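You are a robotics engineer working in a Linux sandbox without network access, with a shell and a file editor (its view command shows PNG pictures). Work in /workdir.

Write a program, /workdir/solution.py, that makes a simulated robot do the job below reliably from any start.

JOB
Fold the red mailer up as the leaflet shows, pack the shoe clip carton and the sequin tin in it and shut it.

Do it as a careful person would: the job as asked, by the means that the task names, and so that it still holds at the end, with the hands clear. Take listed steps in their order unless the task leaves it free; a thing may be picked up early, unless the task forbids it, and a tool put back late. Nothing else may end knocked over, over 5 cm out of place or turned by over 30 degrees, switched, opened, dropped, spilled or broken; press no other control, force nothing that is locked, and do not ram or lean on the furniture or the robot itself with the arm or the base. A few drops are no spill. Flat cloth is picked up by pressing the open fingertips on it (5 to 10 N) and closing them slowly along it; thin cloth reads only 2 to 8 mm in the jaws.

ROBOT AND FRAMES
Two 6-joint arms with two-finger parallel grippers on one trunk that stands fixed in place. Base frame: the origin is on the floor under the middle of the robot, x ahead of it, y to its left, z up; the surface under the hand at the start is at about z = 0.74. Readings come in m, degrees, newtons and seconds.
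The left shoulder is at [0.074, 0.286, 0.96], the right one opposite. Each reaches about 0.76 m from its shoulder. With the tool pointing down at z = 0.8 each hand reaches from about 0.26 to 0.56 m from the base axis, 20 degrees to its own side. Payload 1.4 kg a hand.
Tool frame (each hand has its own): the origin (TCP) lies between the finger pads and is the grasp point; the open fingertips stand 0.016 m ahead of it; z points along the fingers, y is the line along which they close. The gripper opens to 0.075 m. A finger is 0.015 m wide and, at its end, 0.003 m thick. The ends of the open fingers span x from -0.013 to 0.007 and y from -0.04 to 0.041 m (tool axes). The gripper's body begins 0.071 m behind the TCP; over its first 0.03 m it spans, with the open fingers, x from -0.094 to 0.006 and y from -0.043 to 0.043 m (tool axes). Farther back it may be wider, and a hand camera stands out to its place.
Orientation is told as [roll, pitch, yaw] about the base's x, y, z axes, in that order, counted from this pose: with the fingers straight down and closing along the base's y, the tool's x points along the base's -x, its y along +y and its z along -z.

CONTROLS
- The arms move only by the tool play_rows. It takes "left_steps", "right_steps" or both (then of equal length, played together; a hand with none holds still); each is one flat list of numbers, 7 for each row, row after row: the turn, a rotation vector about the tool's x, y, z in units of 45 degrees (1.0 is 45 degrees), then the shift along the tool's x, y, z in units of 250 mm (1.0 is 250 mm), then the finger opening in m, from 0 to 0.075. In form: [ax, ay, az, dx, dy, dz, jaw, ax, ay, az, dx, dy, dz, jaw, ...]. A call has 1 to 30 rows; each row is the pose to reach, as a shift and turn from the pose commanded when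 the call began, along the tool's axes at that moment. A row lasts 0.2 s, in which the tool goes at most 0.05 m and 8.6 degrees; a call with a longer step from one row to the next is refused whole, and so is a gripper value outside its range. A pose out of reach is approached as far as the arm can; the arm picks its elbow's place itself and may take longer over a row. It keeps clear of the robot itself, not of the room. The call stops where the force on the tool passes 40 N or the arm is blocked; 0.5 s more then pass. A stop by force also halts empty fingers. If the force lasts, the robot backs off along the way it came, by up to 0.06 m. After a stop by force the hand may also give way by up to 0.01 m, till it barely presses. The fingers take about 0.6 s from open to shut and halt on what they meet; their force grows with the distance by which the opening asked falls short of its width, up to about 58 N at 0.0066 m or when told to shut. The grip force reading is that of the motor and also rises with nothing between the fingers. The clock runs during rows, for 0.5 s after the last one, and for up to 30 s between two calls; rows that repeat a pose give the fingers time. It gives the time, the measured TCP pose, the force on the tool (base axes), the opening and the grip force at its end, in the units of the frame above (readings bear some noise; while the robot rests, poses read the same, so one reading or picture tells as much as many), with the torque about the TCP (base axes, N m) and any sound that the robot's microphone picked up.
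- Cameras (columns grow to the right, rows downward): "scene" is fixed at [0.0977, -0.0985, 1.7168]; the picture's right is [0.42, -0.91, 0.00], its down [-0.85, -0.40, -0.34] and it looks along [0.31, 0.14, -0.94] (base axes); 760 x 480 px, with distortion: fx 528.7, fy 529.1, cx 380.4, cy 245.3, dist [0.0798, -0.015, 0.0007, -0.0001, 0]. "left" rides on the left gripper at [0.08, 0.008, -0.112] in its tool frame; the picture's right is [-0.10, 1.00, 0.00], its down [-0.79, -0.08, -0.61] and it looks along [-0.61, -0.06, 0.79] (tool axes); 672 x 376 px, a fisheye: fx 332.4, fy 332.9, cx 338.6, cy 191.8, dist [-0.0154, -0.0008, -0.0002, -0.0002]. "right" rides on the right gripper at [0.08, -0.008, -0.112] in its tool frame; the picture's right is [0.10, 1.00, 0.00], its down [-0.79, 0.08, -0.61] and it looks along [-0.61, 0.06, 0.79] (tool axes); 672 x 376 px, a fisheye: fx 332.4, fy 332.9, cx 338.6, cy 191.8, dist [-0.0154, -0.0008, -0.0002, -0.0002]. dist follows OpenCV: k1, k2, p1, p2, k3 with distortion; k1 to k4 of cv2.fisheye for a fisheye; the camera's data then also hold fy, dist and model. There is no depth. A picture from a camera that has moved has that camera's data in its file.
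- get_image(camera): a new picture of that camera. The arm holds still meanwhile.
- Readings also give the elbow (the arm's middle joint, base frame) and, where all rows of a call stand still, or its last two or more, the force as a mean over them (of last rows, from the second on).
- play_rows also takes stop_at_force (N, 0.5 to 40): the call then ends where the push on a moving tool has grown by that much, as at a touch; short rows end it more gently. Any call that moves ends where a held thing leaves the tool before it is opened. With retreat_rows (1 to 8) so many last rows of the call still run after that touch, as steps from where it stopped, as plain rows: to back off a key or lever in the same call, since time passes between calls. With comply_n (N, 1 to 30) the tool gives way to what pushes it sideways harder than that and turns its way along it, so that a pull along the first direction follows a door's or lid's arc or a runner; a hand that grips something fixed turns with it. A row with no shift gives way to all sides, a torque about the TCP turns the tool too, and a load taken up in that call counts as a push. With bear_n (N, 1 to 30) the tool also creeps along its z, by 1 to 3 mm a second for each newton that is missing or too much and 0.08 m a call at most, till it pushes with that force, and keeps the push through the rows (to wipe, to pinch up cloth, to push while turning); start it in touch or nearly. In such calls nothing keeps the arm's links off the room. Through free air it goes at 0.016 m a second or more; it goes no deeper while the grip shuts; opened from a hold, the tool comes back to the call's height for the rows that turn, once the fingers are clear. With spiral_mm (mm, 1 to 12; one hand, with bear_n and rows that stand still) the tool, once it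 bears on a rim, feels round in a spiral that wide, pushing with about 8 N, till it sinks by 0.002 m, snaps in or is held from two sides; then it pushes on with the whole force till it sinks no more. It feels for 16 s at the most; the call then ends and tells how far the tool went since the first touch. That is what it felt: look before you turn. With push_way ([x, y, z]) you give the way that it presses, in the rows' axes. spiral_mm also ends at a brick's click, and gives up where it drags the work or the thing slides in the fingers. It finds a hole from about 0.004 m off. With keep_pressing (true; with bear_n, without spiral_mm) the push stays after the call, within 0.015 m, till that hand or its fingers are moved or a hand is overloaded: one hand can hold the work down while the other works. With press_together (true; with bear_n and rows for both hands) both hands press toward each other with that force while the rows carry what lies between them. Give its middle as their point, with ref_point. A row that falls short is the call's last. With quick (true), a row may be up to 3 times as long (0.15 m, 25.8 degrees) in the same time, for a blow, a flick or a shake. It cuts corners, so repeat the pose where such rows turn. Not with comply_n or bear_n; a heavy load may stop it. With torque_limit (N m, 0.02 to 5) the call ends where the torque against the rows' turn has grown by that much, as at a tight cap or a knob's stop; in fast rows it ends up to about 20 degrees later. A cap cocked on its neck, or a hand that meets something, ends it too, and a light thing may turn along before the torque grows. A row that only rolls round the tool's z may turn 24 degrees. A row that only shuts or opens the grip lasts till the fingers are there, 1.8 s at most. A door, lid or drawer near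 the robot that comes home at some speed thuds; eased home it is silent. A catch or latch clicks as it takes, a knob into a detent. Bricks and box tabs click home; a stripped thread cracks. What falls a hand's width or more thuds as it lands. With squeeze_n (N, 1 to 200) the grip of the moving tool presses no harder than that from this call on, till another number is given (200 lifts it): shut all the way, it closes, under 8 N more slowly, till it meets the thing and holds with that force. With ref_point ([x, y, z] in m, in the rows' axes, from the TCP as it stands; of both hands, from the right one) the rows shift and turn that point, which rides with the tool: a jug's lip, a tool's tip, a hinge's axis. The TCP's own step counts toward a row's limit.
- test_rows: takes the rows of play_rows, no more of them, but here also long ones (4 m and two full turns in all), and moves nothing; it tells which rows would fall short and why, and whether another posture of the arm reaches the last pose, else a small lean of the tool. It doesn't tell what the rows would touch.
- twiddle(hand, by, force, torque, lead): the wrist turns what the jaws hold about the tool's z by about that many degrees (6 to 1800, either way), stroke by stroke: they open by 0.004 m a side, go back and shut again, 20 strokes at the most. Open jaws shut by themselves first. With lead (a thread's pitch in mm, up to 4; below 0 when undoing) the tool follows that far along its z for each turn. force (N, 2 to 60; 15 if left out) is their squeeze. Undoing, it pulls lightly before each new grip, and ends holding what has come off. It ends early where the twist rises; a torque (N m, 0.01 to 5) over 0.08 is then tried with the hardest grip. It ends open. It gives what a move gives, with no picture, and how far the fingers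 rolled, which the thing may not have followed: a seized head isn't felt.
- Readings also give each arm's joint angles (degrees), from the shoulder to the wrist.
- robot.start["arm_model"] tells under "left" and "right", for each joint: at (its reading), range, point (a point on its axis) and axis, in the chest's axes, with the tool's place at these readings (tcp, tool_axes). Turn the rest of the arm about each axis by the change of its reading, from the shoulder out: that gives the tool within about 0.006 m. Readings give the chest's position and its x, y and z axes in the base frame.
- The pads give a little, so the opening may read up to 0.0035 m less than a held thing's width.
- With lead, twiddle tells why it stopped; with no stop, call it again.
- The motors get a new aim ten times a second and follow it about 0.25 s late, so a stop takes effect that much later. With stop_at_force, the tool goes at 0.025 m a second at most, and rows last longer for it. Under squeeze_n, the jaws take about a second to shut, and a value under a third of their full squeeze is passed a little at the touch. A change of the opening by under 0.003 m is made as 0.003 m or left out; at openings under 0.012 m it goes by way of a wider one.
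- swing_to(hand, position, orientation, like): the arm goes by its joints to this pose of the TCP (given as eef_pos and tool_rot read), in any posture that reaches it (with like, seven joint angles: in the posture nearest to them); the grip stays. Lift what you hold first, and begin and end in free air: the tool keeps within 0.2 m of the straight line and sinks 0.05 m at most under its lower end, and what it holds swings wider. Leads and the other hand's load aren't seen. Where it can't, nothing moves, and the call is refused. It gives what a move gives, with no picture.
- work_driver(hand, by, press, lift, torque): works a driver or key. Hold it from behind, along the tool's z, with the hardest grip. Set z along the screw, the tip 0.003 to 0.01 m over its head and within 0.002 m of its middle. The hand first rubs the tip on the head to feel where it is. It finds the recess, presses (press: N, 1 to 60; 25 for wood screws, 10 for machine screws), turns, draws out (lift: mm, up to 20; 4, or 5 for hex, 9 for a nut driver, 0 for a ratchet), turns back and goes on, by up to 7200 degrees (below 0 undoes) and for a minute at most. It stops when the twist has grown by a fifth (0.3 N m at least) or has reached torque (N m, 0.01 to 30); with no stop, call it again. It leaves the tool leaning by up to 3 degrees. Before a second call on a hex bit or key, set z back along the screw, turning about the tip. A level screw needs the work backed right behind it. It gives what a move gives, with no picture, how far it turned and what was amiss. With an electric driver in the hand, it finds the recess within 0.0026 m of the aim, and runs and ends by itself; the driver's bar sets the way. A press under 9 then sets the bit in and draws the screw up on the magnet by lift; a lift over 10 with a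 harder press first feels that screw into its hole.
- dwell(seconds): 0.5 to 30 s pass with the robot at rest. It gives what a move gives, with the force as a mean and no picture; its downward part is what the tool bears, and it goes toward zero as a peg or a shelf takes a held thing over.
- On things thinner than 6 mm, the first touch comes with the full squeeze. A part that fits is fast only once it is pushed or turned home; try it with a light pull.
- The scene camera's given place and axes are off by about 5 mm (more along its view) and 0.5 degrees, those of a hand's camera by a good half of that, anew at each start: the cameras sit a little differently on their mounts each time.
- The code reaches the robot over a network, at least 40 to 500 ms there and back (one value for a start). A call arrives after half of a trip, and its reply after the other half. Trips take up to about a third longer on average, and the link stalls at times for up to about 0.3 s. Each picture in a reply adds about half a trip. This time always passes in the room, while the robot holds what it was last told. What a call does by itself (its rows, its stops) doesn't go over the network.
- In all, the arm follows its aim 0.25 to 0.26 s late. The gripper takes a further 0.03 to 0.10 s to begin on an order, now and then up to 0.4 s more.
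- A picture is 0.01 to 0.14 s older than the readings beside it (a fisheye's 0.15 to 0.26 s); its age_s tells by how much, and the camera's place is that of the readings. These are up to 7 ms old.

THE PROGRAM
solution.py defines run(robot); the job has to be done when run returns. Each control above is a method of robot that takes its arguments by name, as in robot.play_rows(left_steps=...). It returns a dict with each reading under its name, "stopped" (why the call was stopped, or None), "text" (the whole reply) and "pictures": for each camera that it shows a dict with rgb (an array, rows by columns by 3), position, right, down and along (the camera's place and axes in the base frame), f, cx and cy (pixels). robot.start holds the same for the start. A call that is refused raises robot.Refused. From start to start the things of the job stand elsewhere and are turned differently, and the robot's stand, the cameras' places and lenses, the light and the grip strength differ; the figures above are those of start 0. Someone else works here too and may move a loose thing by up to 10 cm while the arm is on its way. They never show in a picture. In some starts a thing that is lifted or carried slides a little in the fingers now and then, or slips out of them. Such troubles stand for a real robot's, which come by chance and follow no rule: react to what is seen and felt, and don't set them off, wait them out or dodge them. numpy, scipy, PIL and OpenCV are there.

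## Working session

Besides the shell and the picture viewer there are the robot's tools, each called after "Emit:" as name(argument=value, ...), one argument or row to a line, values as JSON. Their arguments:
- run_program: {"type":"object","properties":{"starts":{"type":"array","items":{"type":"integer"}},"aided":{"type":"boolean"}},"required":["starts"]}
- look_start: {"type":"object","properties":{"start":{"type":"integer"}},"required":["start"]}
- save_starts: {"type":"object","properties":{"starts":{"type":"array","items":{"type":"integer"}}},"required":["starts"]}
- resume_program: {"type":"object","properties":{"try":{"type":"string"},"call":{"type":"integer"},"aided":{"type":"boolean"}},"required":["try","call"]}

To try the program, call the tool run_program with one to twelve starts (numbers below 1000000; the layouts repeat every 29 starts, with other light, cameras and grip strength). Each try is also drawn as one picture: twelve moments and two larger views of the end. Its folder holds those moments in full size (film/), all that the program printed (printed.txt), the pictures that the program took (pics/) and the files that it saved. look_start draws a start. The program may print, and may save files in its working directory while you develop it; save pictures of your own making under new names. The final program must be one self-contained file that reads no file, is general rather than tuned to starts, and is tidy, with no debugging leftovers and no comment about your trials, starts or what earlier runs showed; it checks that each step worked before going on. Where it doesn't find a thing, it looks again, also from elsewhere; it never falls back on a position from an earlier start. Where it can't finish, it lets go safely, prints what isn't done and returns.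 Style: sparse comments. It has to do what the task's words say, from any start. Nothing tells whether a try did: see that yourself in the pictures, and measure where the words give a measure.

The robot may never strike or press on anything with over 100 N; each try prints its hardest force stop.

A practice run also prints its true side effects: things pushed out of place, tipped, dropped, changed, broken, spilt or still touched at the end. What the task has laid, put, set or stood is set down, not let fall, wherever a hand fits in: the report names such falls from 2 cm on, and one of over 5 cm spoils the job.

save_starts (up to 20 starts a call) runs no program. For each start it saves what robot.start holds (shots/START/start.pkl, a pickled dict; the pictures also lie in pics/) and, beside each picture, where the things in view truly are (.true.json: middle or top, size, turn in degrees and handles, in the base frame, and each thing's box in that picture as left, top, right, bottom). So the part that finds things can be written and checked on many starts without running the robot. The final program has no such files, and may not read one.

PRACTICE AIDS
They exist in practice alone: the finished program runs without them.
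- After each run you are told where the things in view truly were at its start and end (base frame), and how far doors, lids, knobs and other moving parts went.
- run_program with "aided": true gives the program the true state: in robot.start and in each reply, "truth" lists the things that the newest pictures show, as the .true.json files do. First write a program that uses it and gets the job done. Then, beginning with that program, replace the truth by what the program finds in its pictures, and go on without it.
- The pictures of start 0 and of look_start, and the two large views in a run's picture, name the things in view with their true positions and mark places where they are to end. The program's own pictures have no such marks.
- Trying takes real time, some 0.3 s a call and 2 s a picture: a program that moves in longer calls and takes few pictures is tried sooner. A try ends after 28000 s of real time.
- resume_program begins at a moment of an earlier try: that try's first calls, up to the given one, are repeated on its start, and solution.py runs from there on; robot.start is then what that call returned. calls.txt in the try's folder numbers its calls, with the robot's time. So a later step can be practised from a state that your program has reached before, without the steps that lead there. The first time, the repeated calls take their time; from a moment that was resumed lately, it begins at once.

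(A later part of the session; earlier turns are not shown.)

Emit:
run_program(
  starts=[12,21,0,26,3,7,16,19],
  aided=true,
)

```text
start 12: the program ran to its end; ended at 908 s after 473 calls; force stops 1, the hardest at 40 N; side effects: none; picture: runs/078_start12/film.png
truly, at the start (base frame, m): red mailer middle [0.479, -0.153, 0.741], turned -113.0 degrees; shoe clip carton middle [0.482, -0.505, 0.748], turned -138.0 degrees; red mailer inside top [0.483, -0.155, 0.743], turned -113.0 degrees; sequin tin middle [0.446, 0.175, 0.748], turned -97.0 degrees; red mailer right inner wall middle [0.408, -0.322, 0.741], turned to -0.0 degrees (shut 90.0, open 0.0); red mailer right wall top middle [0.421, -0.292, 0.741], turned to -0.0 degrees (shut 90.0, open 0.0); red mailer right front ear middle [0.364, -0.221, 0.741], turned to -0.0 degrees (shut 90.0, open 0.0); red mailer right outer wall middle [0.433, -0.262, 0.741], turned to -0.0 degrees (shut 90.0, open 0.0); napkin middle [0.691, 0.461, 0.756], its own corners [[0.827, 0.459, 0.741], [0.727, 0.419, 0.742], [0.601, 0.522, 0.741], [0.707, 0.583, 0.741]], 31% lying open
truly, at the end (base frame, m): red mailer middle [0.465, -0.018, 0.741], turned -103.0 degrees; shoe clip carton middle [0.407, -0.427, 0.748], turned 39.0 degrees; red mailer inside top [0.469, -0.019, 0.743], turned -103.0 degrees; sequin tin middle [0.407, 0.388, 0.748], turned -67.0 degrees; red mailer right inner wall middle [0.424, -0.196, 0.742], turned to -0.1 degrees (shut 90.0, open 0.0); red mailer right wall top middle [0.431, -0.165, 0.742], turned to 0.1 degrees (shut 90.0, open 0.0); red mailer right lid wing middle [0.517, -0.131, 0.848], turned to 0.1 degrees (shut 90.0, open 0.0); red mailer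 right outer wall middle [0.438, -0.133, 0.742], turned to 0.5 degrees (shut 90.0, open 0.0); red mailer left wall top middle [0.493, 0.104, 0.792], turned to 31.3 degrees (shut 90.0, open 0.0); red mailer right front ear middle [0.412, -0.101, 0.771], turned to 68.9 degrees (shut 90.0, open 0.0); red mailer right back ear middle [0.48, -0.113, 0.774], turned to 79.2 degrees (shut 90.0, open 0.0); red mailer left inner wall middle [0.487, 0.078, 0.807], turned to 71.9 degrees (shut 90.0, open 0.0); red mailer left front ear middle [0.454, 0.074, 0.771], turned to 83.6 degrees (shut 90.0, open 0.0); red mailer left outer wall middle [0.488, 0.086, 0.765], turned to 52.7 degrees (shut 90.0, open 0.0); red mailer left lid wing middle [0.538, 0.051, 0.853], turned to 73.2 degrees (shut 90.0, open 0.0); red mailer left back ear middle [0.52, 0.062, 0.774], turned to 77.0 degrees (shut 90.0, open 0.0)
truly, parts that move: red mailer right inner wall turns from 90 (shut) to 0 (open) degrees: -0 at the start, -0.1 to -0 on the way, -0.1 at the end; red mailer right wall top turns from 90 (shut) to 0 (open) degrees: -0 at the start, -0 to 0.4 on the way, 0.1 at the end; red mailer right front ear turns from 90 (shut) to 0 (open) degrees: -0 at the start, -36.8 to 150.5 on the way, 68.9 at the end; red mailer right outer wall turns from 90 (shut) to 0 (open) degrees: -0 at the start, -0 to 0.9 on the way, 0.5 at the end; red mailer front wall turns from 90 (shut) to 0 (open) degrees: 0 at the start, 0 to 149.2 on the way, 86.2 at the end; red mailer right back ear turns from 90 (shut) to 0 (open) degrees: 0 at the start, -1.1 to 141 on the way, 79.2 at the end; red mailer back wall turns from 90 (shut) to 0 (open) degrees: -0 at the start, -0.1 to 141.1 on the way, 77.2 at the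 end; red mailer left front ear turns from 90 (shut) to 0 (open) degrees: -0 at the start, -36.8 to 147.6 on the way, 83.6 at the end
FAILED folding the side walls it did not work in 3 tries
473 [86 77 0 -1 84 77 53 31 72 73 69 79 0 0 0 0]

start 21: the program ran to its end; ended at 881 s after 480 calls; force stops 0; side effects: none; picture: runs/078_start21/film.png
truly, at the start (base frame, m): red mailer middle [0.487, 0.084, 0.741], turned -110.0 degrees; shoe clip carton middle [0.501, -0.304, 0.748], turned -144.0 degrees; red mailer inside top [0.491, 0.083, 0.743], turned -110.0 degrees; sequin tin middle [0.552, 0.377, 0.748], turned -61.0 degrees; red mailer right inner wall middle [0.423, -0.087, 0.741], turned to -0.0 degrees (shut 90.0, open 0.0); red mailer right front ear middle [0.375, 0.012, 0.741], turned to -0.0 degrees (shut 90.0, open 0.0); red mailer right wall top middle [0.435, -0.057, 0.741], turned to -0.0 degrees (shut 90.0, open 0.0); red mailer right outer wall middle [0.446, -0.026, 0.741], turned to -0.0 degrees (shut 90.0, open 0.0); red mailer right back ear middle [0.524, -0.044, 0.741], turned to 0.0 degrees (shut 90.0, open 0.0); red mailer front wall middle [0.412, 0.113, 0.741], turned to 0.0 degrees (shut 90.0, open 0.0); red mailer back wall middle [0.563, 0.056, 0.741], turned to -0.0 degrees (shut 90.0, open 0.0); red mailer right lid wing middle [0.603, -0.064, 0.741], turned to 0.0 degrees (shut 90.0, open 0.0); red mailer left front ear middle [0.451, 0.213, 0.741], turned to -0.0 degrees (shut 90.0, open 0.0); red mailer lid middle [0.638, 0.028, 0.741], turned to -0.0 degrees (shut 90.0, open 0.0); red mailer left outer wall middle [0.529, 0.195, 0.741], turned to -0.0 degrees (shut 90.0, open 0.0); red mailer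 left back ear middle [0.6, 0.157, 0.741], turned to 0.0 degrees (shut 90.0, open 0.0)
truly, at the end (base frame, m): red mailer middle [0.445, 0.002, 0.741], turned -95.0 degrees; shoe clip carton middle [0.405, -0.386, 0.748], turned -141.0 degrees; red mailer inside top [0.449, 0.001, 0.743], turned -95.0 degrees; sequin tin middle [0.409, 0.389, 0.748], turned -61.0 degrees; red mailer right inner wall middle [0.43, -0.181, 0.743], turned to -0.1 degrees (shut 90.0, open 0.0); red mailer left wall top middle [0.456, 0.129, 0.79], turned to 2.5 degrees (shut 90.0, open 0.0); red mailer left inner wall middle [0.454, 0.113, 0.815], turned to 75.3 degrees (shut 90.0, open 0.0); red mailer right wall top middle [0.433, -0.149, 0.742], turned to 0.1 degrees (shut 90.0, open 0.0); red mailer right lid wing middle [0.511, -0.103, 0.848], turned to 0.7 degrees (shut 90.0, open 0.0); red mailer right front ear middle [0.405, -0.088, 0.771], turned to 70.5 degrees (shut 90.0, open 0.0); red mailer right outer wall middle [0.435, -0.116, 0.742], turned to 0.8 degrees (shut 90.0, open 0.0); red mailer left outer wall middle [0.454, 0.108, 0.765], turned to 50.9 degrees (shut 90.0, open 0.0); red mailer left front ear middle [0.421, 0.091, 0.771], turned to 85.0 degrees (shut 90.0, open 0.0); red mailer right back ear middle [0.473, -0.09, 0.774], turned to 79.5 degrees (shut 90.0, open 0.0); red mailer left lid wing middle [0.527, 0.094, 0.848], turned to 2.3 degrees (shut 90.0, open 0.0); red mailer left back ear middle [0.488, 0.087, 0.774], turned to 79.1 degrees (shut 90.0, open 0.0)
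truly, parts that move: red mailer right inner wall turns from 90 (shut) to 0 (open) degrees: -0 at the start, -0.1 to -0 on the way, -0.1 at the end; red mailer right front ear turns from 90 (shut) to 0 (open) degrees: -0 at the start, -36.5 to 152.8 on the way, 70.5 at the end; red mailer right wall top turns from 90 (shut) to 0 (open) degrees: -0 at the start, -0 to 0.2 on the way, 0.1 at the end; red mailer right outer wall turns from 90 (shut) to 0 (open) degrees: -0 at the start, -0 to 1.3 on the way, 0.8 at the end; red mailer right back ear turns from 90 (shut) to 0 (open) degrees: 0 at the start, -1.1 to 142 on the way, 79.5 at the end; red mailer front wall turns from 90 (shut) to 0 (open) degrees: 0 at the start, 0 to 149.3 on the way, 85.7 at the end; red mailer back wall turns from 90 (shut) to 0 (open) degrees: -0 at the start, -0.1 to 140.3 on the way, 77.9 at the end; red mailer right lid wing turns from 90 (shut) to 0 (open) degrees: 0 at the start, 0 to 0.9 on the way, 0.7 at the end
FAILED folding the side walls it did not work in 3 tries
480 [86 78 0 -1 85 79 51 2 75 2 70 80 1 0 0 1]

start 0: the program ran to its end; ended at 846 s after 451 calls; force stops 0; side effects: none; picture: runs/078_start0/film.png
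truly, at the start (base frame, m): red mailer middle [0.334, -0.085, 0.741], turned -80.0 degrees; shoe clip carton middle [0.344, -0.351, 0.748], turned 165.0 degrees; red mailer inside top [0.337, -0.085, 0.743], turned -80.0 degrees; sequin tin middle [0.37, 0.195, 0.748], turned -64.0 degrees; red mailer left wall top middle [0.307, 0.063, 0.741], turned to -0.0 degrees (shut 90.0, open 0.0); red mailer left outer wall middle [0.313, 0.031, 0.741], turned to -0.0 degrees (shut 90.0, open 0.0); red mailer left front ear middle [0.237, 0.007, 0.741], turned to -0.0 degrees (shut 90.0, open 0.0); red mailer left inner wall middle [0.302, 0.095, 0.741], turned to -0.0 degrees (shut 90.0, open 0.0); red mailer left back ear middle [0.393, 0.034, 0.741], turned to 0.0 degrees (shut 90.0, open 0.0); red mailer right front ear middle [0.274, -0.205, 0.741], turned to -0.0 degrees (shut 90.0, open 0.0); red mailer right wall top middle [0.36, -0.234, 0.741], turned to -0.0 degrees (shut 90.0, open 0.0); red mailer right inner wall middle [0.365, -0.266, 0.741], turned to -0.0 degrees (shut 90.0, open 0.0); red mailer front wall middle [0.254, -0.099, 0.741], turned to 0.0 degrees (shut 90.0, open 0.0); red mailer right outer wall middle [0.354, -0.202, 0.741], turned to -0.0 degrees (shut 90.0, open 0.0); red mailer back wall middle [0.413, -0.071, 0.741], turned to -0.0 degrees (shut 90.0, open 0.0); red mailer right back ear middle [0.43, -0.178, 0.741], turned to 0.0 degrees (shut 90.0, open 0.0)
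truly, at the end (base frame, m): red mailer middle [0.44, -0.007, 0.741], turned -97.0 degrees; shoe clip carton middle [0.404, -0.384, 0.748], turned -140.0 degrees; red mailer inside top [0.444, -0.008, 0.743], turned -97.0 degrees; sequin tin middle [0.401, 0.391, 0.748], turned -33.0 degrees; red mailer right inner wall middle [0.417, -0.188, 0.742], turned to -0.1 degrees (shut 90.0, open 0.0); red mailer left inner wall middle [0.458, 0.135, 0.786], turned to 71.0 degrees (shut 90.0, open 0.0); red mailer right wall top middle [0.421, -0.157, 0.742], turned to 0.3 degrees (shut 90.0, open 0.0); red mailer right lid wing middle [0.5, -0.114, 0.848], turned to -0.3 degrees (shut 90.0, open 0.0); red mailer left wall top middle [0.459, 0.141, 0.756], turned to 23.2 degrees (shut 90.0, open 0.0); red mailer right front ear middle [0.393, -0.1, 0.771], turned to 54.9 degrees (shut 90.0, open 0.0); red mailer right outer wall middle [0.425, -0.124, 0.742], turned to 0.5 degrees (shut 90.0, open 0.0); red mailer left front ear middle [0.419, 0.09, 0.771], turned to 66.2 degrees (shut 90.0, open 0.0); red mailer right back ear middle [0.464, -0.1, 0.773], turned to 78.3 degrees (shut 90.0, open 0.0); red mailer left outer wall middle [0.455, 0.109, 0.748], turned to 12.3 degrees (shut 90.0, open 0.0); red mailer left lid wing middle [0.524, 0.082, 0.849], turned to 2.0 degrees (shut 90.0, open 0.0); red mailer left back ear middle [0.487, 0.079, 0.773], turned to 74.1 degrees (shut 90.0, open 0.0)
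truly, parts that move: red mailer left wall top turns from 90 (shut) to 0 (open) degrees: -0 at the start, -1.7 to 75 on the way, 23.2 at the end; red mailer left outer wall turns from 90 (shut) to 0 (open) degrees: -0 at the start, -0.3 to 90.8 on the way, 12.3 at the end; red mailer left front ear turns from 90 (shut) to 0 (open) degrees: -0 at the start, -37.6 to 149.1 on the way, 66.2 at the end; red mailer left inner wall turns from 90 (shut) to 0 (open) degrees: -0 at the start, -0 to 123.7 on the way, 71 at the end; red mailer left back ear turns from 90 (shut) to 0 (open) degrees: 0 at the start, -16.7 to 134.6 on the way, 74.1 at the end; red mailer right front ear turns from 90 (shut) to 0 (open) degrees: -0 at the start, -37.6 to 149.1 on the way, 54.9 at the end; red mailer right wall top turns from 90 (shut) to 0 (open) degrees: -0 at the start, -0 to 0.5 on the way, 0.3 at the end; red mailer right inner wall turns from 90 (shut) to 0 (open) degrees: -0 at the start, -0.1 to -0 on the way, -0.1 at the end
FAILED folding the side walls it did not work in 3 tries
451 [85 79 0 -1 66 74 12 23 71 2 55 78 0 0 0 0]

start 26: the program ran to its end; ended at 335 s after 170 calls; force stops 0; side effects: none; picture: runs/078_start26/film.png
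truly, at the start (base frame, m): red mailer middle [0.452, -0.048, 0.741], turned -59.0 degrees; shoe clip carton middle [0.51, -0.447, 0.748], turned -150.0 degrees; red mailer inside top [0.455, -0.046, 0.743], turned -59.0 degrees; sequin tin middle [0.477, 0.259, 0.748], turned -126.0 degrees; red mailer left inner wall middle [0.358, 0.109, 0.741], turned to -0.0 degrees (shut 90.0, open 0.0); red mailer left wall top middle [0.375, 0.081, 0.741], turned to -0.0 degrees (shut 90.0, open 0.0); red mailer left outer wall middle [0.391, 0.053, 0.741], turned to -0.0 degrees (shut 90.0, open 0.0); red mailer right front ear middle [0.438, -0.182, 0.741], turned to -0.0 degrees (shut 90.0, open 0.0); red mailer left front ear middle [0.328, 0.003, 0.741], turned to -0.0 degrees (shut 90.0, open 0.0); red mailer front wall middle [0.382, -0.09, 0.741], turned to 0.0 degrees (shut 90.0, open 0.0); red mailer left back ear middle [0.465, 0.085, 0.741], turned to 0.0 degrees (shut 90.0, open 0.0); red mailer right outer wall middle [0.512, -0.15, 0.741], turned to -0.0 degrees (shut 90.0, open 0.0); red mailer right wall top middle [0.529, -0.178, 0.741], turned to -0.0 degrees (shut 90.0, open 0.0); red mailer right inner wall middle [0.545, -0.206, 0.741], turned to -0.0 degrees (shut 90.0, open 0.0); red mailer left lid wing middle [0.539, 0.118, 0.741], turned to 0.0 degrees (shut 90.0, open 0.0); red mailer back wall middle [0.521, -0.007, 0.741], turned to -0.0 degrees (shut 90.0, open 0.0)
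truly, at the end (base frame, m): red mailer middle [0.397, -0.006, 0.742], turned -70.0 degrees; shoe clip carton middle [0.408, -0.386, 0.748], turned -139.0 degrees; red mailer inside top [0.4, -0.005, 0.743], turned -70.0 degrees; sequin tin middle [0.406, 0.387, 0.748], turned -96.0 degrees; red mailer right inner wall middle [0.458, -0.178, 0.742], turned to -0.0 degrees (shut 90.0, open 0.0); red mailer left inner wall middle [0.336, 0.166, 0.742], turned to -0.0 degrees (shut 90.0, open 0.0); red mailer right front ear middle [0.372, -0.129, 0.766], turned to -0.9 degrees (shut 90.0, open 0.0); red mailer right wall top middle [0.447, -0.148, 0.742], turned to 0.1 degrees (shut 90.0, open 0.0); red mailer left wall top middle [0.346, 0.136, 0.742], turned to 0.2 degrees (shut 90.0, open 0.0); red mailer left back ear middle [0.436, 0.122, 0.742], turned to 0.0 degrees (shut 90.0, open 0.0); red mailer right outer wall middle [0.436, -0.117, 0.742], turned to 0.1 degrees (shut 90.0, open 0.0); red mailer left outer wall middle [0.357, 0.105, 0.742], turned to 0.1 degrees (shut 90.0, open 0.0); red mailer left lid wing middle [0.515, 0.141, 0.742], turned to 0.0 degrees (shut 90.0, open 0.0); red mailer left front ear middle [0.3, 0.074, 0.766], turned to -0.9 degrees (shut 90.0, open 0.0); red mailer right back ear middle [0.508, -0.081, 0.742], turned to 0.1 degrees (shut 90.0, open 0.0); red mailer front wall middle [0.336, -0.027, 0.768], turned to 63.5 degrees (shut 90.0, open 0.0)
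truly, parts that move: red mailer left inner wall turns from 90 (shut) to 0 (open) degrees: -0 at the start, -0 to -0 on the way, -0 at the end; red mailer left wall top turns from 90 (shut) to 0 (open) degrees: -0 at the start, -0 to 0.2 on the way, 0.2 at the end; red mailer left outer wall turns from 90 (shut) to 0 (open) degrees: -0 at the start, -0 to 0.5 on the way, 0.1 at the end; red mailer right front ear turns from 90 (shut) to 0 (open) degrees: -0 at the start, -1.9 to -0 on the way, -0.9 at the end; red mailer left front ear turns from 90 (shut) to 0 (open) degrees: -0 at the start, -1.9 to -0 on the way, -0.9 at the end; red mailer front wall turns from 90 (shut) to 0 (open) degrees: 0 at the start, 0 to 135.9 on the way, 63.5 at the end; red mailer left back ear turns from 90 (shut) to 0 (open) degrees: 0 at the start, 0 to 0 on the way, 0 at the end; red mailer right outer wall turns from 90 (shut) to 0 (open) degrees: -0 at the start, -0 to 0.4 on the way, 0.1 at the end
FAILED raising the front and back walls it did not work in 3 tries
170 [64 0 0 0 -1 0 0 0 0 0 -1 0 0 0 0 0]

start 3: the program ran to its end; ended at 892 s after 487 calls; force stops 0; side effects: none; picture: runs/078_start3/film.png
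truly, at the start (base frame, m): red mailer middle [0.429, 0.121, 0.741], turned -109.0 degrees; shoe clip carton middle [0.463, -0.22, 0.748], turned 52.0 degrees; red mailer inside top [0.432, 0.119, 0.743], turned -109.0 degrees; sequin tin middle [0.465, 0.395, 0.748], turned -94.0 degrees; red mailer left front ear middle [0.389, 0.248, 0.741], turned to -0.0 degrees (shut 90.0, open 0.0); red mailer front wall middle [0.352, 0.147, 0.741], turned to 0.0 degrees (shut 90.0, open 0.0); red mailer left outer wall middle [0.467, 0.232, 0.741], turned to -0.0 degrees (shut 90.0, open 0.0); red mailer left wall top middle [0.478, 0.263, 0.741], turned to -0.0 degrees (shut 90.0, open 0.0); red mailer left inner wall middle [0.489, 0.293, 0.741], turned to -0.0 degrees (shut 90.0, open 0.0); red mailer right front ear middle [0.318, 0.045, 0.741], turned to -0.0 degrees (shut 90.0, open 0.0); red mailer left back ear middle [0.539, 0.196, 0.741], turned to 0.0 degrees (shut 90.0, open 0.0); laundry tub middle [0.67, -0.542, 0.785], turned 0.0 degrees; blue t-shirt middle [0.68, -0.545, 0.776], its own corners (two of the hem, then the upper outer ends) [[0.675, -0.466, 0.745], [0.683, -0.538, 0.745], [0.581, -0.594, 0.745], [0.756, -0.49, 0.745]], the middle of its top edge [0.657, -0.629, 0.749], 20% lying open; red mailer back wall middle [0.505, 0.094, 0.741], turned to -0.0 degrees (shut 90.0, open 0.0); red mailer right outer wall middle [0.39, 0.009, 0.741], turned to -0.0 degrees (shut 90.0, open 0.0); red mailer right wall top middle [0.379, -0.022, 0.741], turned to -0.0 degrees (shut 90.0, open 0.0)
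truly, at the end (base frame, m): red mailer middle [0.453, 0.002, 0.741], turned -101.0 degrees; shoe clip carton middle [0.408, -0.386, 0.748], turned 40.0 degrees; red mailer inside top [0.457, 0.001, 0.743], turned -101.0 degrees; sequin tin middle [0.403, 0.398, 0.748], turned -64.0 degrees; red mailer right inner wall middle [0.418, -0.177, 0.742], turned to -0.1 degrees (shut 90.0, open 0.0); red mailer right wall top middle [0.424, -0.146, 0.742], turned to 0.1 degrees (shut 90.0, open 0.0); red mailer left wall top middle [0.478, 0.125, 0.791], turned to 47.3 degrees (shut 90.0, open 0.0); red mailer right lid wing middle [0.507, -0.109, 0.848], turned to 0.0 degrees (shut 90.0, open 0.0); red mailer left inner wall middle [0.473, 0.098, 0.803], turned to 62.8 degrees (shut 90.0, open 0.0); red mailer right outer wall middle [0.43, -0.114, 0.742], turned to 0.4 degrees (shut 90.0, open 0.0); red mailer right front ear middle [0.402, -0.082, 0.772], turned to 70.4 degrees (shut 90.0, open 0.0); red mailer left front ear middle [0.438, 0.093, 0.772], turned to 86.8 degrees (shut 90.0, open 0.0); red mailer right back ear middle [0.471, -0.092, 0.774], turned to 78.9 degrees (shut 90.0, open 0.0); red mailer left outer wall middle [0.474, 0.107, 0.764], turned to 50.4 degrees (shut 90.0, open 0.0); red mailer left lid wing middle [0.522, 0.071, 0.853], turned to 80.5 degrees (shut 90.0, open 0.0); red mailer left back ear middle [0.506, 0.083, 0.774], turned to 77.6 degrees (shut 90.0, open 0.0)
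truly, parts that move: red mailer left front ear turns from 90 (shut) to 0 (open) degrees: -0 at the start, -27.9 to 155.3 on the way, 86.8 at the end; red mailer front wall turns from 90 (shut) to 0 (open) degrees: 0 at the start, 0 to 147.1 on the way, 82.9 at the end; red mailer left outer wall turns from 90 (shut) to 0 (open) degrees: -0 at the start, -4.5 to 90.7 on the way, 50.4 at the end; red mailer left wall top turns from 90 (shut) to 0 (open) degrees: -0 at the start, -0 to 93.2 on the way, 47.3 at the end; red mailer left inner wall turns from 90 (shut) to 0 (open) degrees: -0 at the start, -0.1 to 114.5 on the way, 62.8 at the end; red mailer right front ear turns from 90 (shut) to 0 (open) degrees: -0 at the start, -27.9 to 152.4 on the way, 70.4 at the end; red mailer left back ear turns from 90 (shut) to 0 (open) degrees: 0 at the start, -15.8 to 138.9 on the way, 77.6 at the end; red mailer back wall turns from 90 (shut) to 0 (open) degrees: -0 at the start, -0.1 to 140.1 on the way, 77.8 at the end
FAILED folding the side walls it did not work in 3 tries
487 [83 78 0 -1 87 78 50 47 63 80 70 79 0 0 0 0]

start 7: the program ran to its end; ended at 873 s after 427 calls; force stops 1, the hardest at 40 N; side effects: none; picture: runs/078_start7/film.png
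truly, at the start (base frame, m): red mailer middle [0.392, 0.059, 0.741], turned -91.0 degrees; shoe clip carton middle [0.505, -0.282, 0.748], turned -129.0 degrees; red mailer inside top [0.396, 0.059, 0.743], turned -91.0 degrees; sequin tin middle [0.476, 0.313, 0.748], turned -119.0 degrees; red mailer left inner wall middle [0.394, 0.242, 0.741], turned to -0.0 degrees (shut 90.0, open 0.0); red mailer left wall top middle [0.394, 0.21, 0.741], turned to -0.0 degrees (shut 90.0, open 0.0); red mailer right inner wall middle [0.39, -0.123, 0.741], turned to -0.0 degrees (shut 90.0, open 0.0); red mailer left front ear middle [0.314, 0.168, 0.741], turned to -0.0 degrees (shut 90.0, open 0.0); red mailer left outer wall middle [0.393, 0.177, 0.741], turned to -0.0 degrees (shut 90.0, open 0.0); napkin middle [0.69, 0.611, 0.756], its own corners [[0.826, 0.61, 0.741], [0.727, 0.57, 0.742], [0.6, 0.672, 0.741], [0.706, 0.733, 0.741]], 31% lying open; red mailer right wall top middle [0.391, -0.091, 0.741], turned to -0.0 degrees (shut 90.0, open 0.0)
truly, at the end (base frame, m): red mailer middle [0.447, -0.001, 0.741], turned -95.0 degrees; shoe clip carton middle [0.409, -0.385, 0.748], turned -139.0 degrees; red mailer inside top [0.451, -0.002, 0.743], turned -95.0 degrees; sequin tin middle [0.406, 0.387, 0.748], turned -89.0 degrees; red mailer right inner wall middle [0.43, -0.183, 0.742], turned to -0.1 degrees (shut 90.0, open 0.0); red mailer right wall top middle [0.433, -0.152, 0.742], turned to 0.1 degrees (shut 90.0, open 0.0); red mailer left inner wall middle [0.46, 0.131, 0.786], turned to 25.3 degrees (shut 90.0, open 0.0); red mailer left wall top middle [0.461, 0.144, 0.757], turned to 79.8 degrees (shut 90.0, open 0.0); red mailer right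 lid wing middle [0.509, -0.106, 0.849], turned to 0.7 degrees (shut 90.0, open 0.0); red mailer right front ear middle [0.404, -0.089, 0.772], turned to 72.7 degrees (shut 90.0, open 0.0); red mailer right outer wall middle [0.436, -0.119, 0.742], turned to 0.0 degrees (shut 90.0, open 0.0); red mailer left front ear middle [0.422, 0.091, 0.772], turned to 79.0 degrees (shut 90.0, open 0.0); red mailer left outer wall middle [0.458, 0.116, 0.747], turned to 11.2 degrees (shut 90.0, open 0.0); red mailer right back ear middle [0.473, -0.094, 0.773], turned to 78.9 degrees (shut 90.0, open 0.0); red mailer left lid wing middle [0.511, 0.083, 0.852], turned to 51.8 degrees (shut 90.0, open 0.0); red mailer left back ear middle [0.493, 0.089, 0.773], turned to 65.7 degrees (shut 90.0, open 0.0)
truly, parts that move: red mailer left inner wall turns from 90 (shut) to 0 (open) degrees: -0 at the start, -0 to 53.9 on the way, 25.3 at the end; red mailer left wall top turns from 90 (shut) to 0 (open) degrees: -0 at the start, -0 to 139.2 on the way, 79.8 at the end; red mailer right inner wall turns from 90 (shut) to 0 (open) degrees: -0 at the start, -0.1 to -0 on the way, -0.1 at the end; red mailer left front ear turns from 90 (shut) to 0 (open) degrees: -0 at the start, -20.2 to 146.4 on the way, 79 at the end; red mailer left outer wall turns from 90 (shut) to 0 (open) degrees: -0 at the start, -1.7 to 80.1 on the way, 11.2 at the end; red mailer right wall top turns from 90 (shut) to 0 (open) degrees: -0 at the start, -0 to 0.2 on the way, 0.1 at the end; red mailer left back ear turns from 90 (shut) to 0 (open) degrees: 0 at the start, -16.1 to 114.7 on the way, 65.7 at the end; red mailer front wall turns from 90 (shut) to 0 (open) degrees: 0 at the start, 0 to 143.7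 on the way, 81.9 at the end
FAILED folding the side walls it did not work in 3 tries
427 [82 79 1 -1 79 66 11 80 25 52 73 79 0 0 0 1]

start 16: the program ran to its end; ended at 912 s after 481 calls; force stops 0; side effects: none; picture: runs/078_start16/film.png
truly, at the start (base frame, m): red mailer middle [0.361, 0.074, 0.741], turned -59.0 degrees; shoe clip carton middle [0.434, -0.329, 0.748], turned 158.0 degrees; red mailer inside top [0.364, 0.076, 0.743], turned -59.0 degrees; sequin tin middle [0.464, 0.335, 0.748], turned -70.0 degrees; red mailer left back ear middle [0.374, 0.207, 0.741], turned to 0.0 degrees (shut 90.0, open 0.0); red mailer left lid wing middle [0.448, 0.24, 0.741], turned to 0.0 degrees (shut 90.0, open 0.0); red mailer left wall top middle [0.283, 0.203, 0.741], turned to -0.0 degrees (shut 90.0, open 0.0); red mailer left outer wall middle [0.3, 0.175, 0.741], turned to -0.0 degrees (shut 90.0, open 0.0); red mailer left inner wall middle [0.267, 0.231, 0.741], turned to -0.0 degrees (shut 90.0, open 0.0); red mailer back wall middle [0.43, 0.115, 0.741], turned to -0.0 degrees (shut 90.0, open 0.0); red mailer lid middle [0.498, 0.156, 0.741], turned to -0.0 degrees (shut 90.0, open 0.0); red mailer left front ear middle [0.237, 0.125, 0.741], turned to -0.0 degrees (shut 90.0, open 0.0); red mailer tuck flap middle [0.563, 0.194, 0.741], turned to -0.0 degrees (shut 90.0, open 0.0); red mailer front wall middle [0.291, 0.032, 0.741], turned to 0.0 degrees (shut 90.0, open 0.0); red mailer right back ear middle [0.484, 0.022, 0.741], turned to 0.0 degrees (shut 90.0, open 0.0); red mailer right lid wing middle [0.549, 0.071, 0.741], turned to 0.0 degrees (shut 90.0, open 0.0)
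truly, at the end (base frame, m): red mailer middle [0.437, 0.001, 0.741], turned -102.0 degrees; shoe clip carton middle [0.405, -0.386, 0.748], turned -139.0 degrees; red mailer inside top [0.441, 0.0, 0.743], turned -102.0 degrees; sequin tin middle [0.401, 0.387, 0.748], turned -40.0 degrees; red mailer right inner wall middle [0.399, -0.178, 0.742], turned to -0.0 degrees (shut 90.0, open 0.0); red mailer right wall top middle [0.406, -0.147, 0.742], turned to 0.1 degrees (shut 90.0, open 0.0); red mailer right lid wing middle [0.49, -0.111, 0.848], turned to 0.0 degrees (shut 90.0, open 0.0); red mailer left inner wall middle [0.463, 0.125, 0.795], turned to 73.4 degrees (shut 90.0, open 0.0); red mailer left wall top middle [0.466, 0.141, 0.77], turned to 30.2 degrees (shut 90.0, open 0.0); red mailer right outer wall middle [0.413, -0.115, 0.742], turned to 0.3 degrees (shut 90.0, open 0.0); red mailer right front ear middle [0.382, -0.083, 0.773], turned to 68.3 degrees (shut 90.0, open 0.0); red mailer right back ear middle [0.454, -0.093, 0.774], turned to 80.1 degrees (shut 90.0, open 0.0); red mailer left front ear middle [0.42, 0.093, 0.773], turned to 85.8 degrees (shut 90.0, open 0.0); red mailer left outer wall middle [0.461, 0.113, 0.755], turned to 26.2 degrees (shut 90.0, open 0.0); red mailer left lid wing middle [0.531, 0.082, 0.848], turned to 0.2 degrees (shut 90.0, open 0.0); red mailer left back ear middle [0.491, 0.082, 0.774], turned to 76.7 degrees (shut 90.0, open 0.0)
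truly, parts that move: red mailer left back ear turns from 90 (shut) to 0 (open) degrees: 0 at the start, -16.8 to 136.9 on the way, 76.7 at the end; red mailer left lid wing turns from 90 (shut) to 0 (open) degrees: 0 at the start, -9.5 to 37.3 on the way, 0.2 at the end; red mailer left wall top turns from 90 (shut) to 0 (open) degrees: -0 at the start, -2.9 to 57.6 on the way, 30.2 at the end; red mailer left outer wall turns from 90 (shut) to 0 (open) degrees: -0 at the start, -0.3 to 91.4 on the way, 26.2 at the end; red mailer left inner wall turns from 90 (shut) to 0 (open) degrees: -0 at the start, -0 to 128.1 on the way, 73.4 at the end; red mailer back wall turns from 90 (shut) to 0 (open) degrees: -0 at the start, -0.1 to 140.6 on the way, 77.7 at the end; red mailer lid turns from 90 (shut) to 0 (open) degrees: -0 at the start, -1.6 to 7.1 on the way, -0.5 at the end; red mailer left front ear turns from 90 (shut) to 0 (open) degrees: -0 at the start, -12.4 to 150.7 on the way, 85.8 at the end
FAILED folding the side walls it did not work in 3 tries
481 [79 78 0 -1 86 77 26 30 73 0 68 80 0 0 0 0]

start 19: the program ran to its end; ended at 930 s after 503 calls; force stops 1, the hardest at 40 N; side effects: none; picture: runs/078_start19/film.png
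truly, at the start (base frame, m): red mailer middle [0.432, -0.006, 0.741], turned -106.0 degrees; shoe clip carton middle [0.393, -0.347, 0.748], turned 107.0 degrees; red mailer inside top [0.436, -0.007, 0.743], turned -106.0 degrees; sequin tin middle [0.396, 0.259, 0.748], turned -75.0 degrees; red mailer right front ear middle [0.326, -0.088, 0.741], turned to -0.0 degrees (shut 90.0, open 0.0); red mailer left front ear middle [0.385, 0.119, 0.741], turned to -0.0 degrees (shut 90.0, open 0.0); red mailer right wall top middle [0.39, -0.151, 0.741], turned to -0.0 degrees (shut 90.0, open 0.0); red mailer right inner wall middle [0.381, -0.182, 0.741], turned to -0.0 degrees (shut 90.0, open 0.0); red mailer right outer wall middle [0.399, -0.12, 0.741], turned to -0.0 degrees (shut 90.0, open 0.0); red mailer front wall middle [0.354, 0.016, 0.741], turned to 0.0 degrees (shut 90.0, open 0.0); red mailer left outer wall middle [0.465, 0.107, 0.741], turned to -0.0 degrees (shut 90.0, open 0.0); red mailer left wall top middle [0.474, 0.139, 0.741], turned to -0.0 degrees (shut 90.0, open 0.0); red mailer right back ear middle [0.479, -0.132, 0.741], turned to 0.0 degrees (shut 90.0, open 0.0); red mailer left inner wall middle [0.483, 0.169, 0.741], turned to -0.0 degrees (shut 90.0, open 0.0); red mailer back wall middle [0.51, -0.029, 0.741], turned to -0.0 degrees (shut 90.0, open 0.0); red mailer left back ear middle [0.538, 0.075, 0.741], turned to 0.0 degrees (shut 90.0, open 0.0)
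truly, at the end (base frame, m): red mailer middle [0.446, -0.007, 0.741], turned -95.0 degrees; shoe clip carton middle [0.408, -0.391, 0.748], turned 42.0 degrees; red mailer inside top [0.45, -0.007, 0.743], turned -95.0 degrees; sequin tin middle [0.404, 0.384, 0.748], turned -45.0 degrees; red mailer right inner wall middle [0.429, -0.189, 0.742], turned to -0.0 degrees (shut 90.0, open 0.0); red mailer right wall top middle [0.432, -0.157, 0.742], turned to 0.1 degrees (shut 90.0, open 0.0); red mailer left wall top middle [0.457, 0.117, 0.791], turned to 55.2 degrees (shut 90.0, open 0.0); red mailer left inner wall middle [0.455, 0.094, 0.813], turned to 31.6 degrees (shut 90.0, open 0.0); red mailer right lid wing middle [0.512, -0.112, 0.848], turned to 0.1 degrees (shut 90.0, open 0.0); red mailer right front ear middle [0.396, -0.097, 0.775], turned to 65.9 degrees (shut 90.0, open 0.0); red mailer right outer wall middle [0.435, -0.125, 0.742], turned to 0.4 degrees (shut 90.0, open 0.0); red mailer left front ear middle [0.414, 0.084, 0.776], turned to 83.6 degrees (shut 90.0, open 0.0); red mailer left outer wall middle [0.456, 0.099, 0.765], turned to 51.3 degrees (shut 90.0, open 0.0); red mailer right back ear middle [0.473, -0.099, 0.774], turned to 80.6 degrees (shut 90.0, open 0.0); red mailer left lid wing middle [0.529, 0.084, 0.848], turned to 1.3 degrees (shut 90.0, open 0.0); red mailer left back ear middle [0.49, 0.079, 0.774], turned to 77.3 degrees (shut 90.0, open 0.0)
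truly, parts that move: red mailer right front ear turns from 90 (shut) to 0 (open) degrees: -0 at the start, -25.6 to 148.2 on the way, 65.9 at the end; red mailer left front ear turns from 90 (shut) to 0 (open) degrees: -0 at the start, -25.6 to 149.3 on the way, 83.6 at the end; red mailer right wall top turns from 90 (shut) to 0 (open) degrees: -0 at the start, -0 to 0.3 on the way, 0.1 at the end; red mailer right inner wall turns from 90 (shut) to 0 (open) degrees: -0 at the start, -0 to -0 on the way, -0 at the end; red mailer right outer wall turns from 90 (shut) to 0 (open) degrees: -0 at the start, -0 to 0.7 on the way, 0.4 at the end; red mailer front wall turns from 90 (shut) to 0 (open) degrees: 0 at the start, 0 to 145.7 on the way, 69.6 at the end; red mailer left outer wall turns from 90 (shut) to 0 (open) degrees: -0 at the start, -0.3 to 90.4 on the way, 51.3 at the end; red mailer left wall top turns from 90 (shut) to 0 (open) degrees: -0 at the start, -2.3 to 101.9 on the way, 55.2 at the end
FAILED folding the side walls it did not work in 3 tries
503 [70 78 0 -1 84 77 51 55 32 1 66 81 0 0 0 0]
```

```bash
cd /workdir && sed -n '/raising the front/,$p' runs/078_start21/log.txt | cut -c1-170
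```

```text
== #107 t158 raising the front and back walls
#110 prise see0.82 t0  off[-5.6 -6.3  0.9]  |  
#115 prise l[-78 40 7]e[-3 1 1] w55.3 | fr10 
#116 prise l[-80 40 10]e[-1 1 1] w54.9 | fr16 
#117 prise l[-75 40 19]e[0 2 2] w54.9 | fr38 
#119 prise l[-67 40 52]e[1 -1 -2] | fr17 
#124 inspect see0.97 t1  off[-4.8 -5.5  0.8]  |  
#128 front_wall see0.79 t1  off[-5.5 -5.   0.9]  |  
#131 front_wall r[-79 45 27]e[-2 1 0] | fr21 
#132 front_wall r[-72 45 38]e[-4 1 -2] | fr32 
#133 front_wall r[-60 45 51]e[-10 0 -6] | fr42 
#134 front_wall r[-44 47 57]e[-7 -2 0] | fr64 
#135 front_wall r[-30 54 56]e[7 -9 6] | fr100 
#136 front_wall r[-16 54 54]e[6 -5 6] | fr114 
#137 front_wall r[-5 54 49]e[8 5 4] | fr134 
#138 front_wall r[3 54 42]e[4 5 6] | fr140 lfe-8 rfe-8 
#139 front_wall r[7 54 37]e[2 -2 7] | fr146 lfe-22 rfe-22 
#140 wait | fr149 lfe-36 rfe-36 
#141 front_wall r[-42 48 58]e[1 0 2] | fr86 lfe-15 rfe-15 
#142 front_wall r[-55 84 90]e[4 0 3] l[13 14 23]e[9 -5 5] |  
#147 inspect see0.96 t2  off[-3.8 -5.1  1. ]  |  
#150 prise see0.91 t0  off[-4.  -4.   0.8]  |  
#153 prise l[170 99 5]e[-4 3 -1] w49.3 |  box[400 10 15 0] 
#154 prise l[170 100 9]e[-4 2 -1] w45.5 | lw11 
#155 prise l[170 101 12]e[-3 0 0] w45.5 | lw17 
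#156 prise l[170 97 20]e[-2 -3 0] w45.1 | lw38 
#158 prise l[162 90 50]e[2 -1 2] | lw17 
#163 inspect see0.94 t1  off[-4.1 -5.3  0.1]  |  
#172 lift_back l[152 61 63]e[4 7 0] | ba12 lid5 lw23 
#173 lift_back l[119 46 88]e[12 8 -4] | ba28 lid7 box[401 10 13 0] 
#174 lift_back l[87 51 102]e[4 3 1] | ba53 lw19 
#175 lift_back l[57 56 108]e[-2 0 0] | ba76 lid5 
#176 lift_back l[33 58 108]e[11 5 -4] | ba80 lid1 tu-6 box[397 10 16 0] 
#178 lift_back l[99 144 121]e[3 -1 -1] | ba39 
#184 inspect see0.93 t1  off[-4.5 -5.3  0.3] tu+5 |  
#189 lift_back l[134 50 79]e[-1 1 -1] | tu-1 
#191 lift_back l[87 51 102]e[-7 -1 3] | ba61 
#192 lift_back l[57 56 108]e[-4 -1 -2] | ba76 lid3 
#193 lift_back l[33 58 108]e[13 5 -5] | ba79 tu-5 box[393 10 19 0] 
#195 lift_back l[99 144 121]e[4 1 1] | ba39 lid1 
#201 inspect see0.95 t2  off[-3.5 -5.9  0.3]  |  
#209 lift_back l[135 50 78]e[-2 2 0] | tu-1 
#211 lift_back l[87 51 102]e[-8 -1 4] | ba62 
#212 lift_back l[57 56 108]e[-3 -1 -2] | ba76 lid3 
#213 lift_back l[33 58 108]e[16 4 -3] | ba78 tu-4 box[390 10 22 0] the right forearm leant on something, up to 4 N
#214 wait |  the right forearm leant on something, up to 4 N
#215 lift_back l[99 144 121]e[6 -2 2] | ba40 lid1 
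#218 park r[-92 253 135]e[3 2 1] | tu-1 
#221 inspect see0.95 t2  off[-4.2 -5.2  0.4]  |  
#230 carry r[-56 38 47]e[-2 0 0] w2.8 | fr84 box[426 5 9 1] 
#231 carry r[-56 38 46]e[-2 1 -1] w2.8 |  box[425 3 9 0] 
#237 inspect see0.93 t1  off[-3.5 -4.9  0.5]  |  
#241 bend_back l[74 111 18]e[-5 -4 6] w2.1 | ba37 lbe22 lw17 box[426 1 9 3] 
#243 bend_back l[67 109 27]e[1 -2 -1] w2.1 | lbe24 box[424 3 7 0] 
#244 bend_back l[48 111 29]e[-6 0 -3] w2.1 | ba99 lid-2 lbe-1 lw4 box[416 2 7 0] 
#245 bend_back l[34 110 25]e[-6 -1 -2] w2.1 | ba140 lbe-16 lw-9 
#247 bend_back l[54 111 29]e[-7 0 -3] w2.1 | ba81 lbe3 lw1 box[417 0 8 0] 
#248 release l[56 147 56]e[2 1 0] | ba78 lbe-0 
#253 inspect see0.89 t2  off[-3.6 -5.1  0.2] lw+16 WRONG |  
== #253 t449 turning the ears in
#261 wait | fr85 
#262 carry r[-55 38 47]e[0 0 0] w2.8 | fr84 ba76 box[437 5 -1 2] 
#263 carry r[-55 38 46]e[-2 1 -1] w2.8 | fr85 box[435 3 -1 0] 
#265 ears see0.97 t0  off[-3.6 -5.1  0.5]  |  
#268 ear l[48 116 30]e[-6 -4 3] | fr87 ba91 lbe28 box[435 3 -1 2] 
#269 ear l[30 111 28]e[7 2 4] | ba94 lbe35 lw3 
#270 ear l[22 90 29]e[6 3 1] | fr85 ba90 lbe82 box[435 3 -1 0] 
#271 ear l[27 72 31]e[1 -2 3] | ba69 lid1 lbe118 
#272 ear l[36 60 29]e[0 -4 1] | ba67 lbe141 
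#274 ear l[12 135 39]e[3 -1 1] | lbe79 
#276 ears see0.95 t0  off[-3.9 -4.7  0.4]  |  
#279 ear l[-43 115 30]e[6 -4 5] | lfe39 box[437 3 -2 0] 
#280 ear l[-28 107 28]e[6 0 2] | lfe61 
#281 ear l[-19 90 27]e[1 1 0] | lfe87 
#282 ear l[-20 74 26]e[0 0 -1] | lfe117 
#283 ear l[-30 61 26]e[-4 1 -2] | lfe151 
#285 ear l[-20 133 41]e[2 0 0] | lfe85 
#292 inspect see0.97 t2  off[-4.  -5.2  0.9]  |  
#301 carry l[-55 38 47]e[-1 0 -1] w2.8 |  box[436 5 -1 1] 
#304 ears see0.95 t0  off[-4.2 -5.3  0.5]  |  
#307 ear r[50 116 30]e[-6 -3 3] | fr87 ba93 rbe23 
#308 ear r[31 111 29]e[7 -3 7] | rbe44 
#309 ear r[23 90 31]e[-5 0 -4] | ba80 rbe92 
#310 ear r[31 72 34]e[-3 -1 -2] | ba69 rbe121 
#311 ear r[40 59 31]e[0 0 0] | ba64 rbe141 
#313 ear r[13 135 40]e[3 1 0] | rbe79 
#315 ears see0.96 t0  off[-3.7 -5.2  0.5]  |  
#318 ear r[-43 115 30]e[4 -6 4] | rfe36 box[440 6 1 0] 
#319 ear r[-28 107 28]e[5 -1 2] | rfe60 
#320 ear r[-19 90 27]e[4 0 2] | rfe89 
#321 ear r[-20 74 26]e[0 0 0] | rfe120 
#322 ear r[-30 61 26]e[-3 2 -2] | rfe152 
#324 ear r[-20 133 41]e[1 0 -1] | rfe85 
#331 inspect see0.97 t2  off[-4.4 -4.6  0.2]  |  
== #331 t605 folding the side walls
#334 prise see0.94 t0  off[-3.7 -5.4  0.7]  |  
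#337 prise l[-28 177 3]e[-2 4 0] w64.8 | lt2 box[439 8 0 0] 
#338 prise l[-28 177 9]e[-2 5 0] | li10 
#339 prise l[-28 178 12]e[-2 2 0] | lt5 li13 
#340 prise l[-28 174 23]e[-1 1 -1] | lfe103 lt6 li34 
#342 prise l[-33 165 55]e[4 0 2] | fr84 lfe85 lt0 li15 box[440 -1 3 0] 
#347 inspect see0.97 t1  off[-3.7 -5.3  0.8]  |  
#356 raise_side l[-18 172 65]e[2 0 2] | lo13 lt6 li23 
#357 raise_side l[-18 144 98]e[2 -2 4] | lo37 lt8 li27 
#358 raise_side l[-18 104 118]e[-4 0 -2] | lo60 
#359 raise_side l[-18 68 121]e[-4 2 -3] | lfe88 lbe84 lo80 
#360 raise_side l[-18 197 89]e[0 0 -3] | lfe85 lbe79 lo37 lt1 li17 
#366 inspect see0.96 t1  off[-3.7 -5.5  0.8]  |  
#369 steady r[33 90 31]e[-2 -2 -1] w8.8 | rbe82 
#370 wait | rbe89 box[442 -3 2 0] 
#372 steady r[20 85 16]e[-4 2 1] w2.4 | ba93 lbe87 rbe86 box[441 -1 0 0] 
#373 roll_side l[-14 198 38]e[-2 0 2] | lo32 
#374 roll_side l[-13 153 68]e[-1 -2 1] | lo57 
#375 roll_side l[-12 126 76]e[2 13 -4] | lo60 box[445 -8 -1 0] 
#376 roll_side l[-12 96 78]e[10 24 -5] | rfe87 rbe88 box[452 -27 -2 0] 
#377 roll_side l[-12 78 74]e[16 28 -3] | lo68 lt-4 li7 rfe89 box[456 -40 -3 0] 
#378 roll_side l[-13 73 68]e[18 39 -5] | lo54 lt7 li27 rbe90 
#379 roll_side l[-15 69 60]e[4 47 -10] | lo48 lt11 li34 rfe97 rbe92 box[453 -45 -1 0] 
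#380 roll_side l[-18 72 42]e[-2 50 -4] | lo34 lt18 li62 
#381 roll_side l[-18 82 25]e[-4 38 -4] | lo22 lt16 li77 box[452 -43 0 0] 
#382 pinch_side l[-12 80 12]e[-9 51 -4] | lo8 lt18 li90 
#383 pinch_side l[-12 80 12]e[-8 39 -5] | lo12 lt14 li88 box[453 -41 -1 0] 
#384 wait | rbe94 
#385 pinch_side l[-37 80 69]e[-4 34 -1] | lo36 lt9 li67 box[451 -39 0 0] 
#387 click_side l[-5 82 82]e[-17 22 -7] | lo30 lt13 li89 rfe88 rbe89 box[452 -16 -3 0] 
#388 click_side l[-4 82 70]e[-5 3 0] | li101 
#390 click_side l[-4 82 62]e[1 0 2] | lo26 li109 
#391 click_side l[-4 82 62]e[-4 3 -11] | lo17 li122 
#392 click_side l[-4 82 62]e[-5 3 -12] |  
#393 click_side l[-4 82 62]e[-5 7 -16] | lfe80 lo8 li125 
#394 click_side l[-4 82 62]e[-5 7 -17] | lo6 
#395 click_side l[-4 82 62]e[-59 39 -52] | lfe102 lbe86 lo3 lt7 li105 rfe91 rbe92 box[442 -12 3 0] 
#396 click_side l[-4 82 92]e[1 0 -1] | lfe85 lo20 li75 rfe86 rbe88 box[448 -8 -1 0] 
#397 park l[-28 274 135]e[-2 0 -3] | fr76 
#398 release r[-14 85 46]e[3 -2 4] | ba78 lbe79 rbe79 
#403 inspect see0.91 t2  off[-3.2 -4.9  0.4] lfe+4 lbe+9 lo-4 lt+21 li+28 rbe+8 WRONG |  
#406 steady r[26 86 25]e[-1 -1 -2] w11.9 | rbe83 
#407 wait | rbe90 box[450 -8 -2 0] 
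#409 steady r[20 85 16]e[6 1 10] w2.8 | fr78 ba81 box[452 -9 -2 2] 
#411 roll_side l[-12 132 46]e[0 -2 2] | ba80 lo41 li103 
#412 roll_side l[-13 120 50]e[1 7 1] | lfe95 lbe93 lo45 lt10 li111 
#413 roll_side l[-17 85 57]e[6 24 4] w19.2 | lfe116 lbe117 lo56 li108 box[452 -9 -3 0] 
#414 roll_side l[-18 72 42]e[5 32 24] | lfe131 lbe133 lo69 lt12 li102 
#415 roll_side l[-18 82 25]e[6 16 38] | lfe124 lbe126 lo67 
#416 pinch_side l[-12 80 12]e[0 22 48] | lbe128 
#417 pinch_side l[-12 80 12]e[4 15 46] | lfe113 lbe115 lo61 li104 
#419 pinch_side l[-37 80 69]e[10 3 1] | lfe85 lbe81 lo41 lt8 li98 rfe84 rbe88 box[455 -12 -5 0] 
#420 click_side l[-5 82 82]e[-2 4 -5] | lbe79 lo31 li75 
#423 click_side l[-4 82 62]e[-3 5 -7] | lfe81 
#425 click_side l[-4 82 62]e[-5 8 -8] | lfe75 
#426 click_side l[-4 82 62]e[-7 10 -10] |  
#427 click_side l[-4 82 62]e[-7 10 -10] | lfe72 
#429 park l[-58 277 135]e[2 1 0] | fr80 
#430 release r[-14 85 46]e[3 -2 3] | ba78 rfe77 rbe79 
#435 inspect see0.91 t2  off[-2.3 -4.4  0.3] lfe+16 lbe+10 lt+55 li-54 rfe+7 rbe+8 WRONG |  
#443 wait |  box[457 -13 -6 0] 
#444 carry r[-59 38 47]e[3 2 -1] w2.8 |  box[439 2 -1 1] 
#445 carry r[-59 38 46]e[3 1 -1] w2.8 | ba76 
#451 inspect see0.92 t1  off[-3.1 -4.6  0.7] lbe+9 rfe+5 rbe+4 |  
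#454 steady r[27 88 26]e[3 -3 2] w11.9 | rbe82 
#455 wait | rbe89 box[441 2 -2 0] 
#457 steady r[20 85 16]e[7 1 10] w2.8 | fr82 ba88 rbe87 box[444 3 -4 1] 
#458 roll_side l[-12 169 58]e[-2 0 -2] | lo22 
#459 roll_side l[-12 126 57]e[-1 -1 -1] | lfe77 lbe82 lo42 li94 
#460 roll_side l[-13 104 61]e[-2 2 -4] | lfe80 lbe84 lo51 li109 
#461 roll_side l[-16 76 61]e[-2 8 -1] w34.3 | fr84 lfe124 lbe88 lo79 lt0 li112 rfe74 
#462 roll_side l[-18 72 42]e[-2 1 12] w42.3 | fr92 lfe144 lo84 
#463 roll_side l[-18 82 25]e[-2 -10 27] w42.3 |  
#464 pinch_side l[-12 80 12]e[-7 -8 39] w41.6 | lfe142 lo87 
#465 pinch_side l[-12 80 12]e[-7 -8 39] w41.3 | li114 
#467 pinch_side l[-12 80 12]e[-7 -8 38] w38.1 | lfe140 lo89 lt-4 li117 
#468 wait |  box[445 1 -4 0] 
#469 wait | lfe138 lbe90 
#470 wait | lbe95 li119 
#471 wait | lfe135 lbe101 lo91 
#471 DEMAND pinch_side: the inner wall does not go home 
Backing off: the inner wall does not go home.
#472 withdraw l[-35 74 100]e[0 -1 1] | lfe88 lo51 lt2 li75 
#474 withdraw r[-6 87 61]e[4 -4 2] | fr86 ba78 lfe85 lbe79 rfe70 rbe80 
#480 inspect see0.92 t2  off[-2.6 -5.3  0.7] lfe-11 lbe+8 rfe+11 rbe+7 WRONG |  
#480 DEMAND repeat: it did not work in 3 tries 
FAILED it did not work in 3 tries
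== #480 t881 end [445 2 -5] [86 78 0 -1 85 79 51 2 75 2 70 80 1 0 0 1]
```

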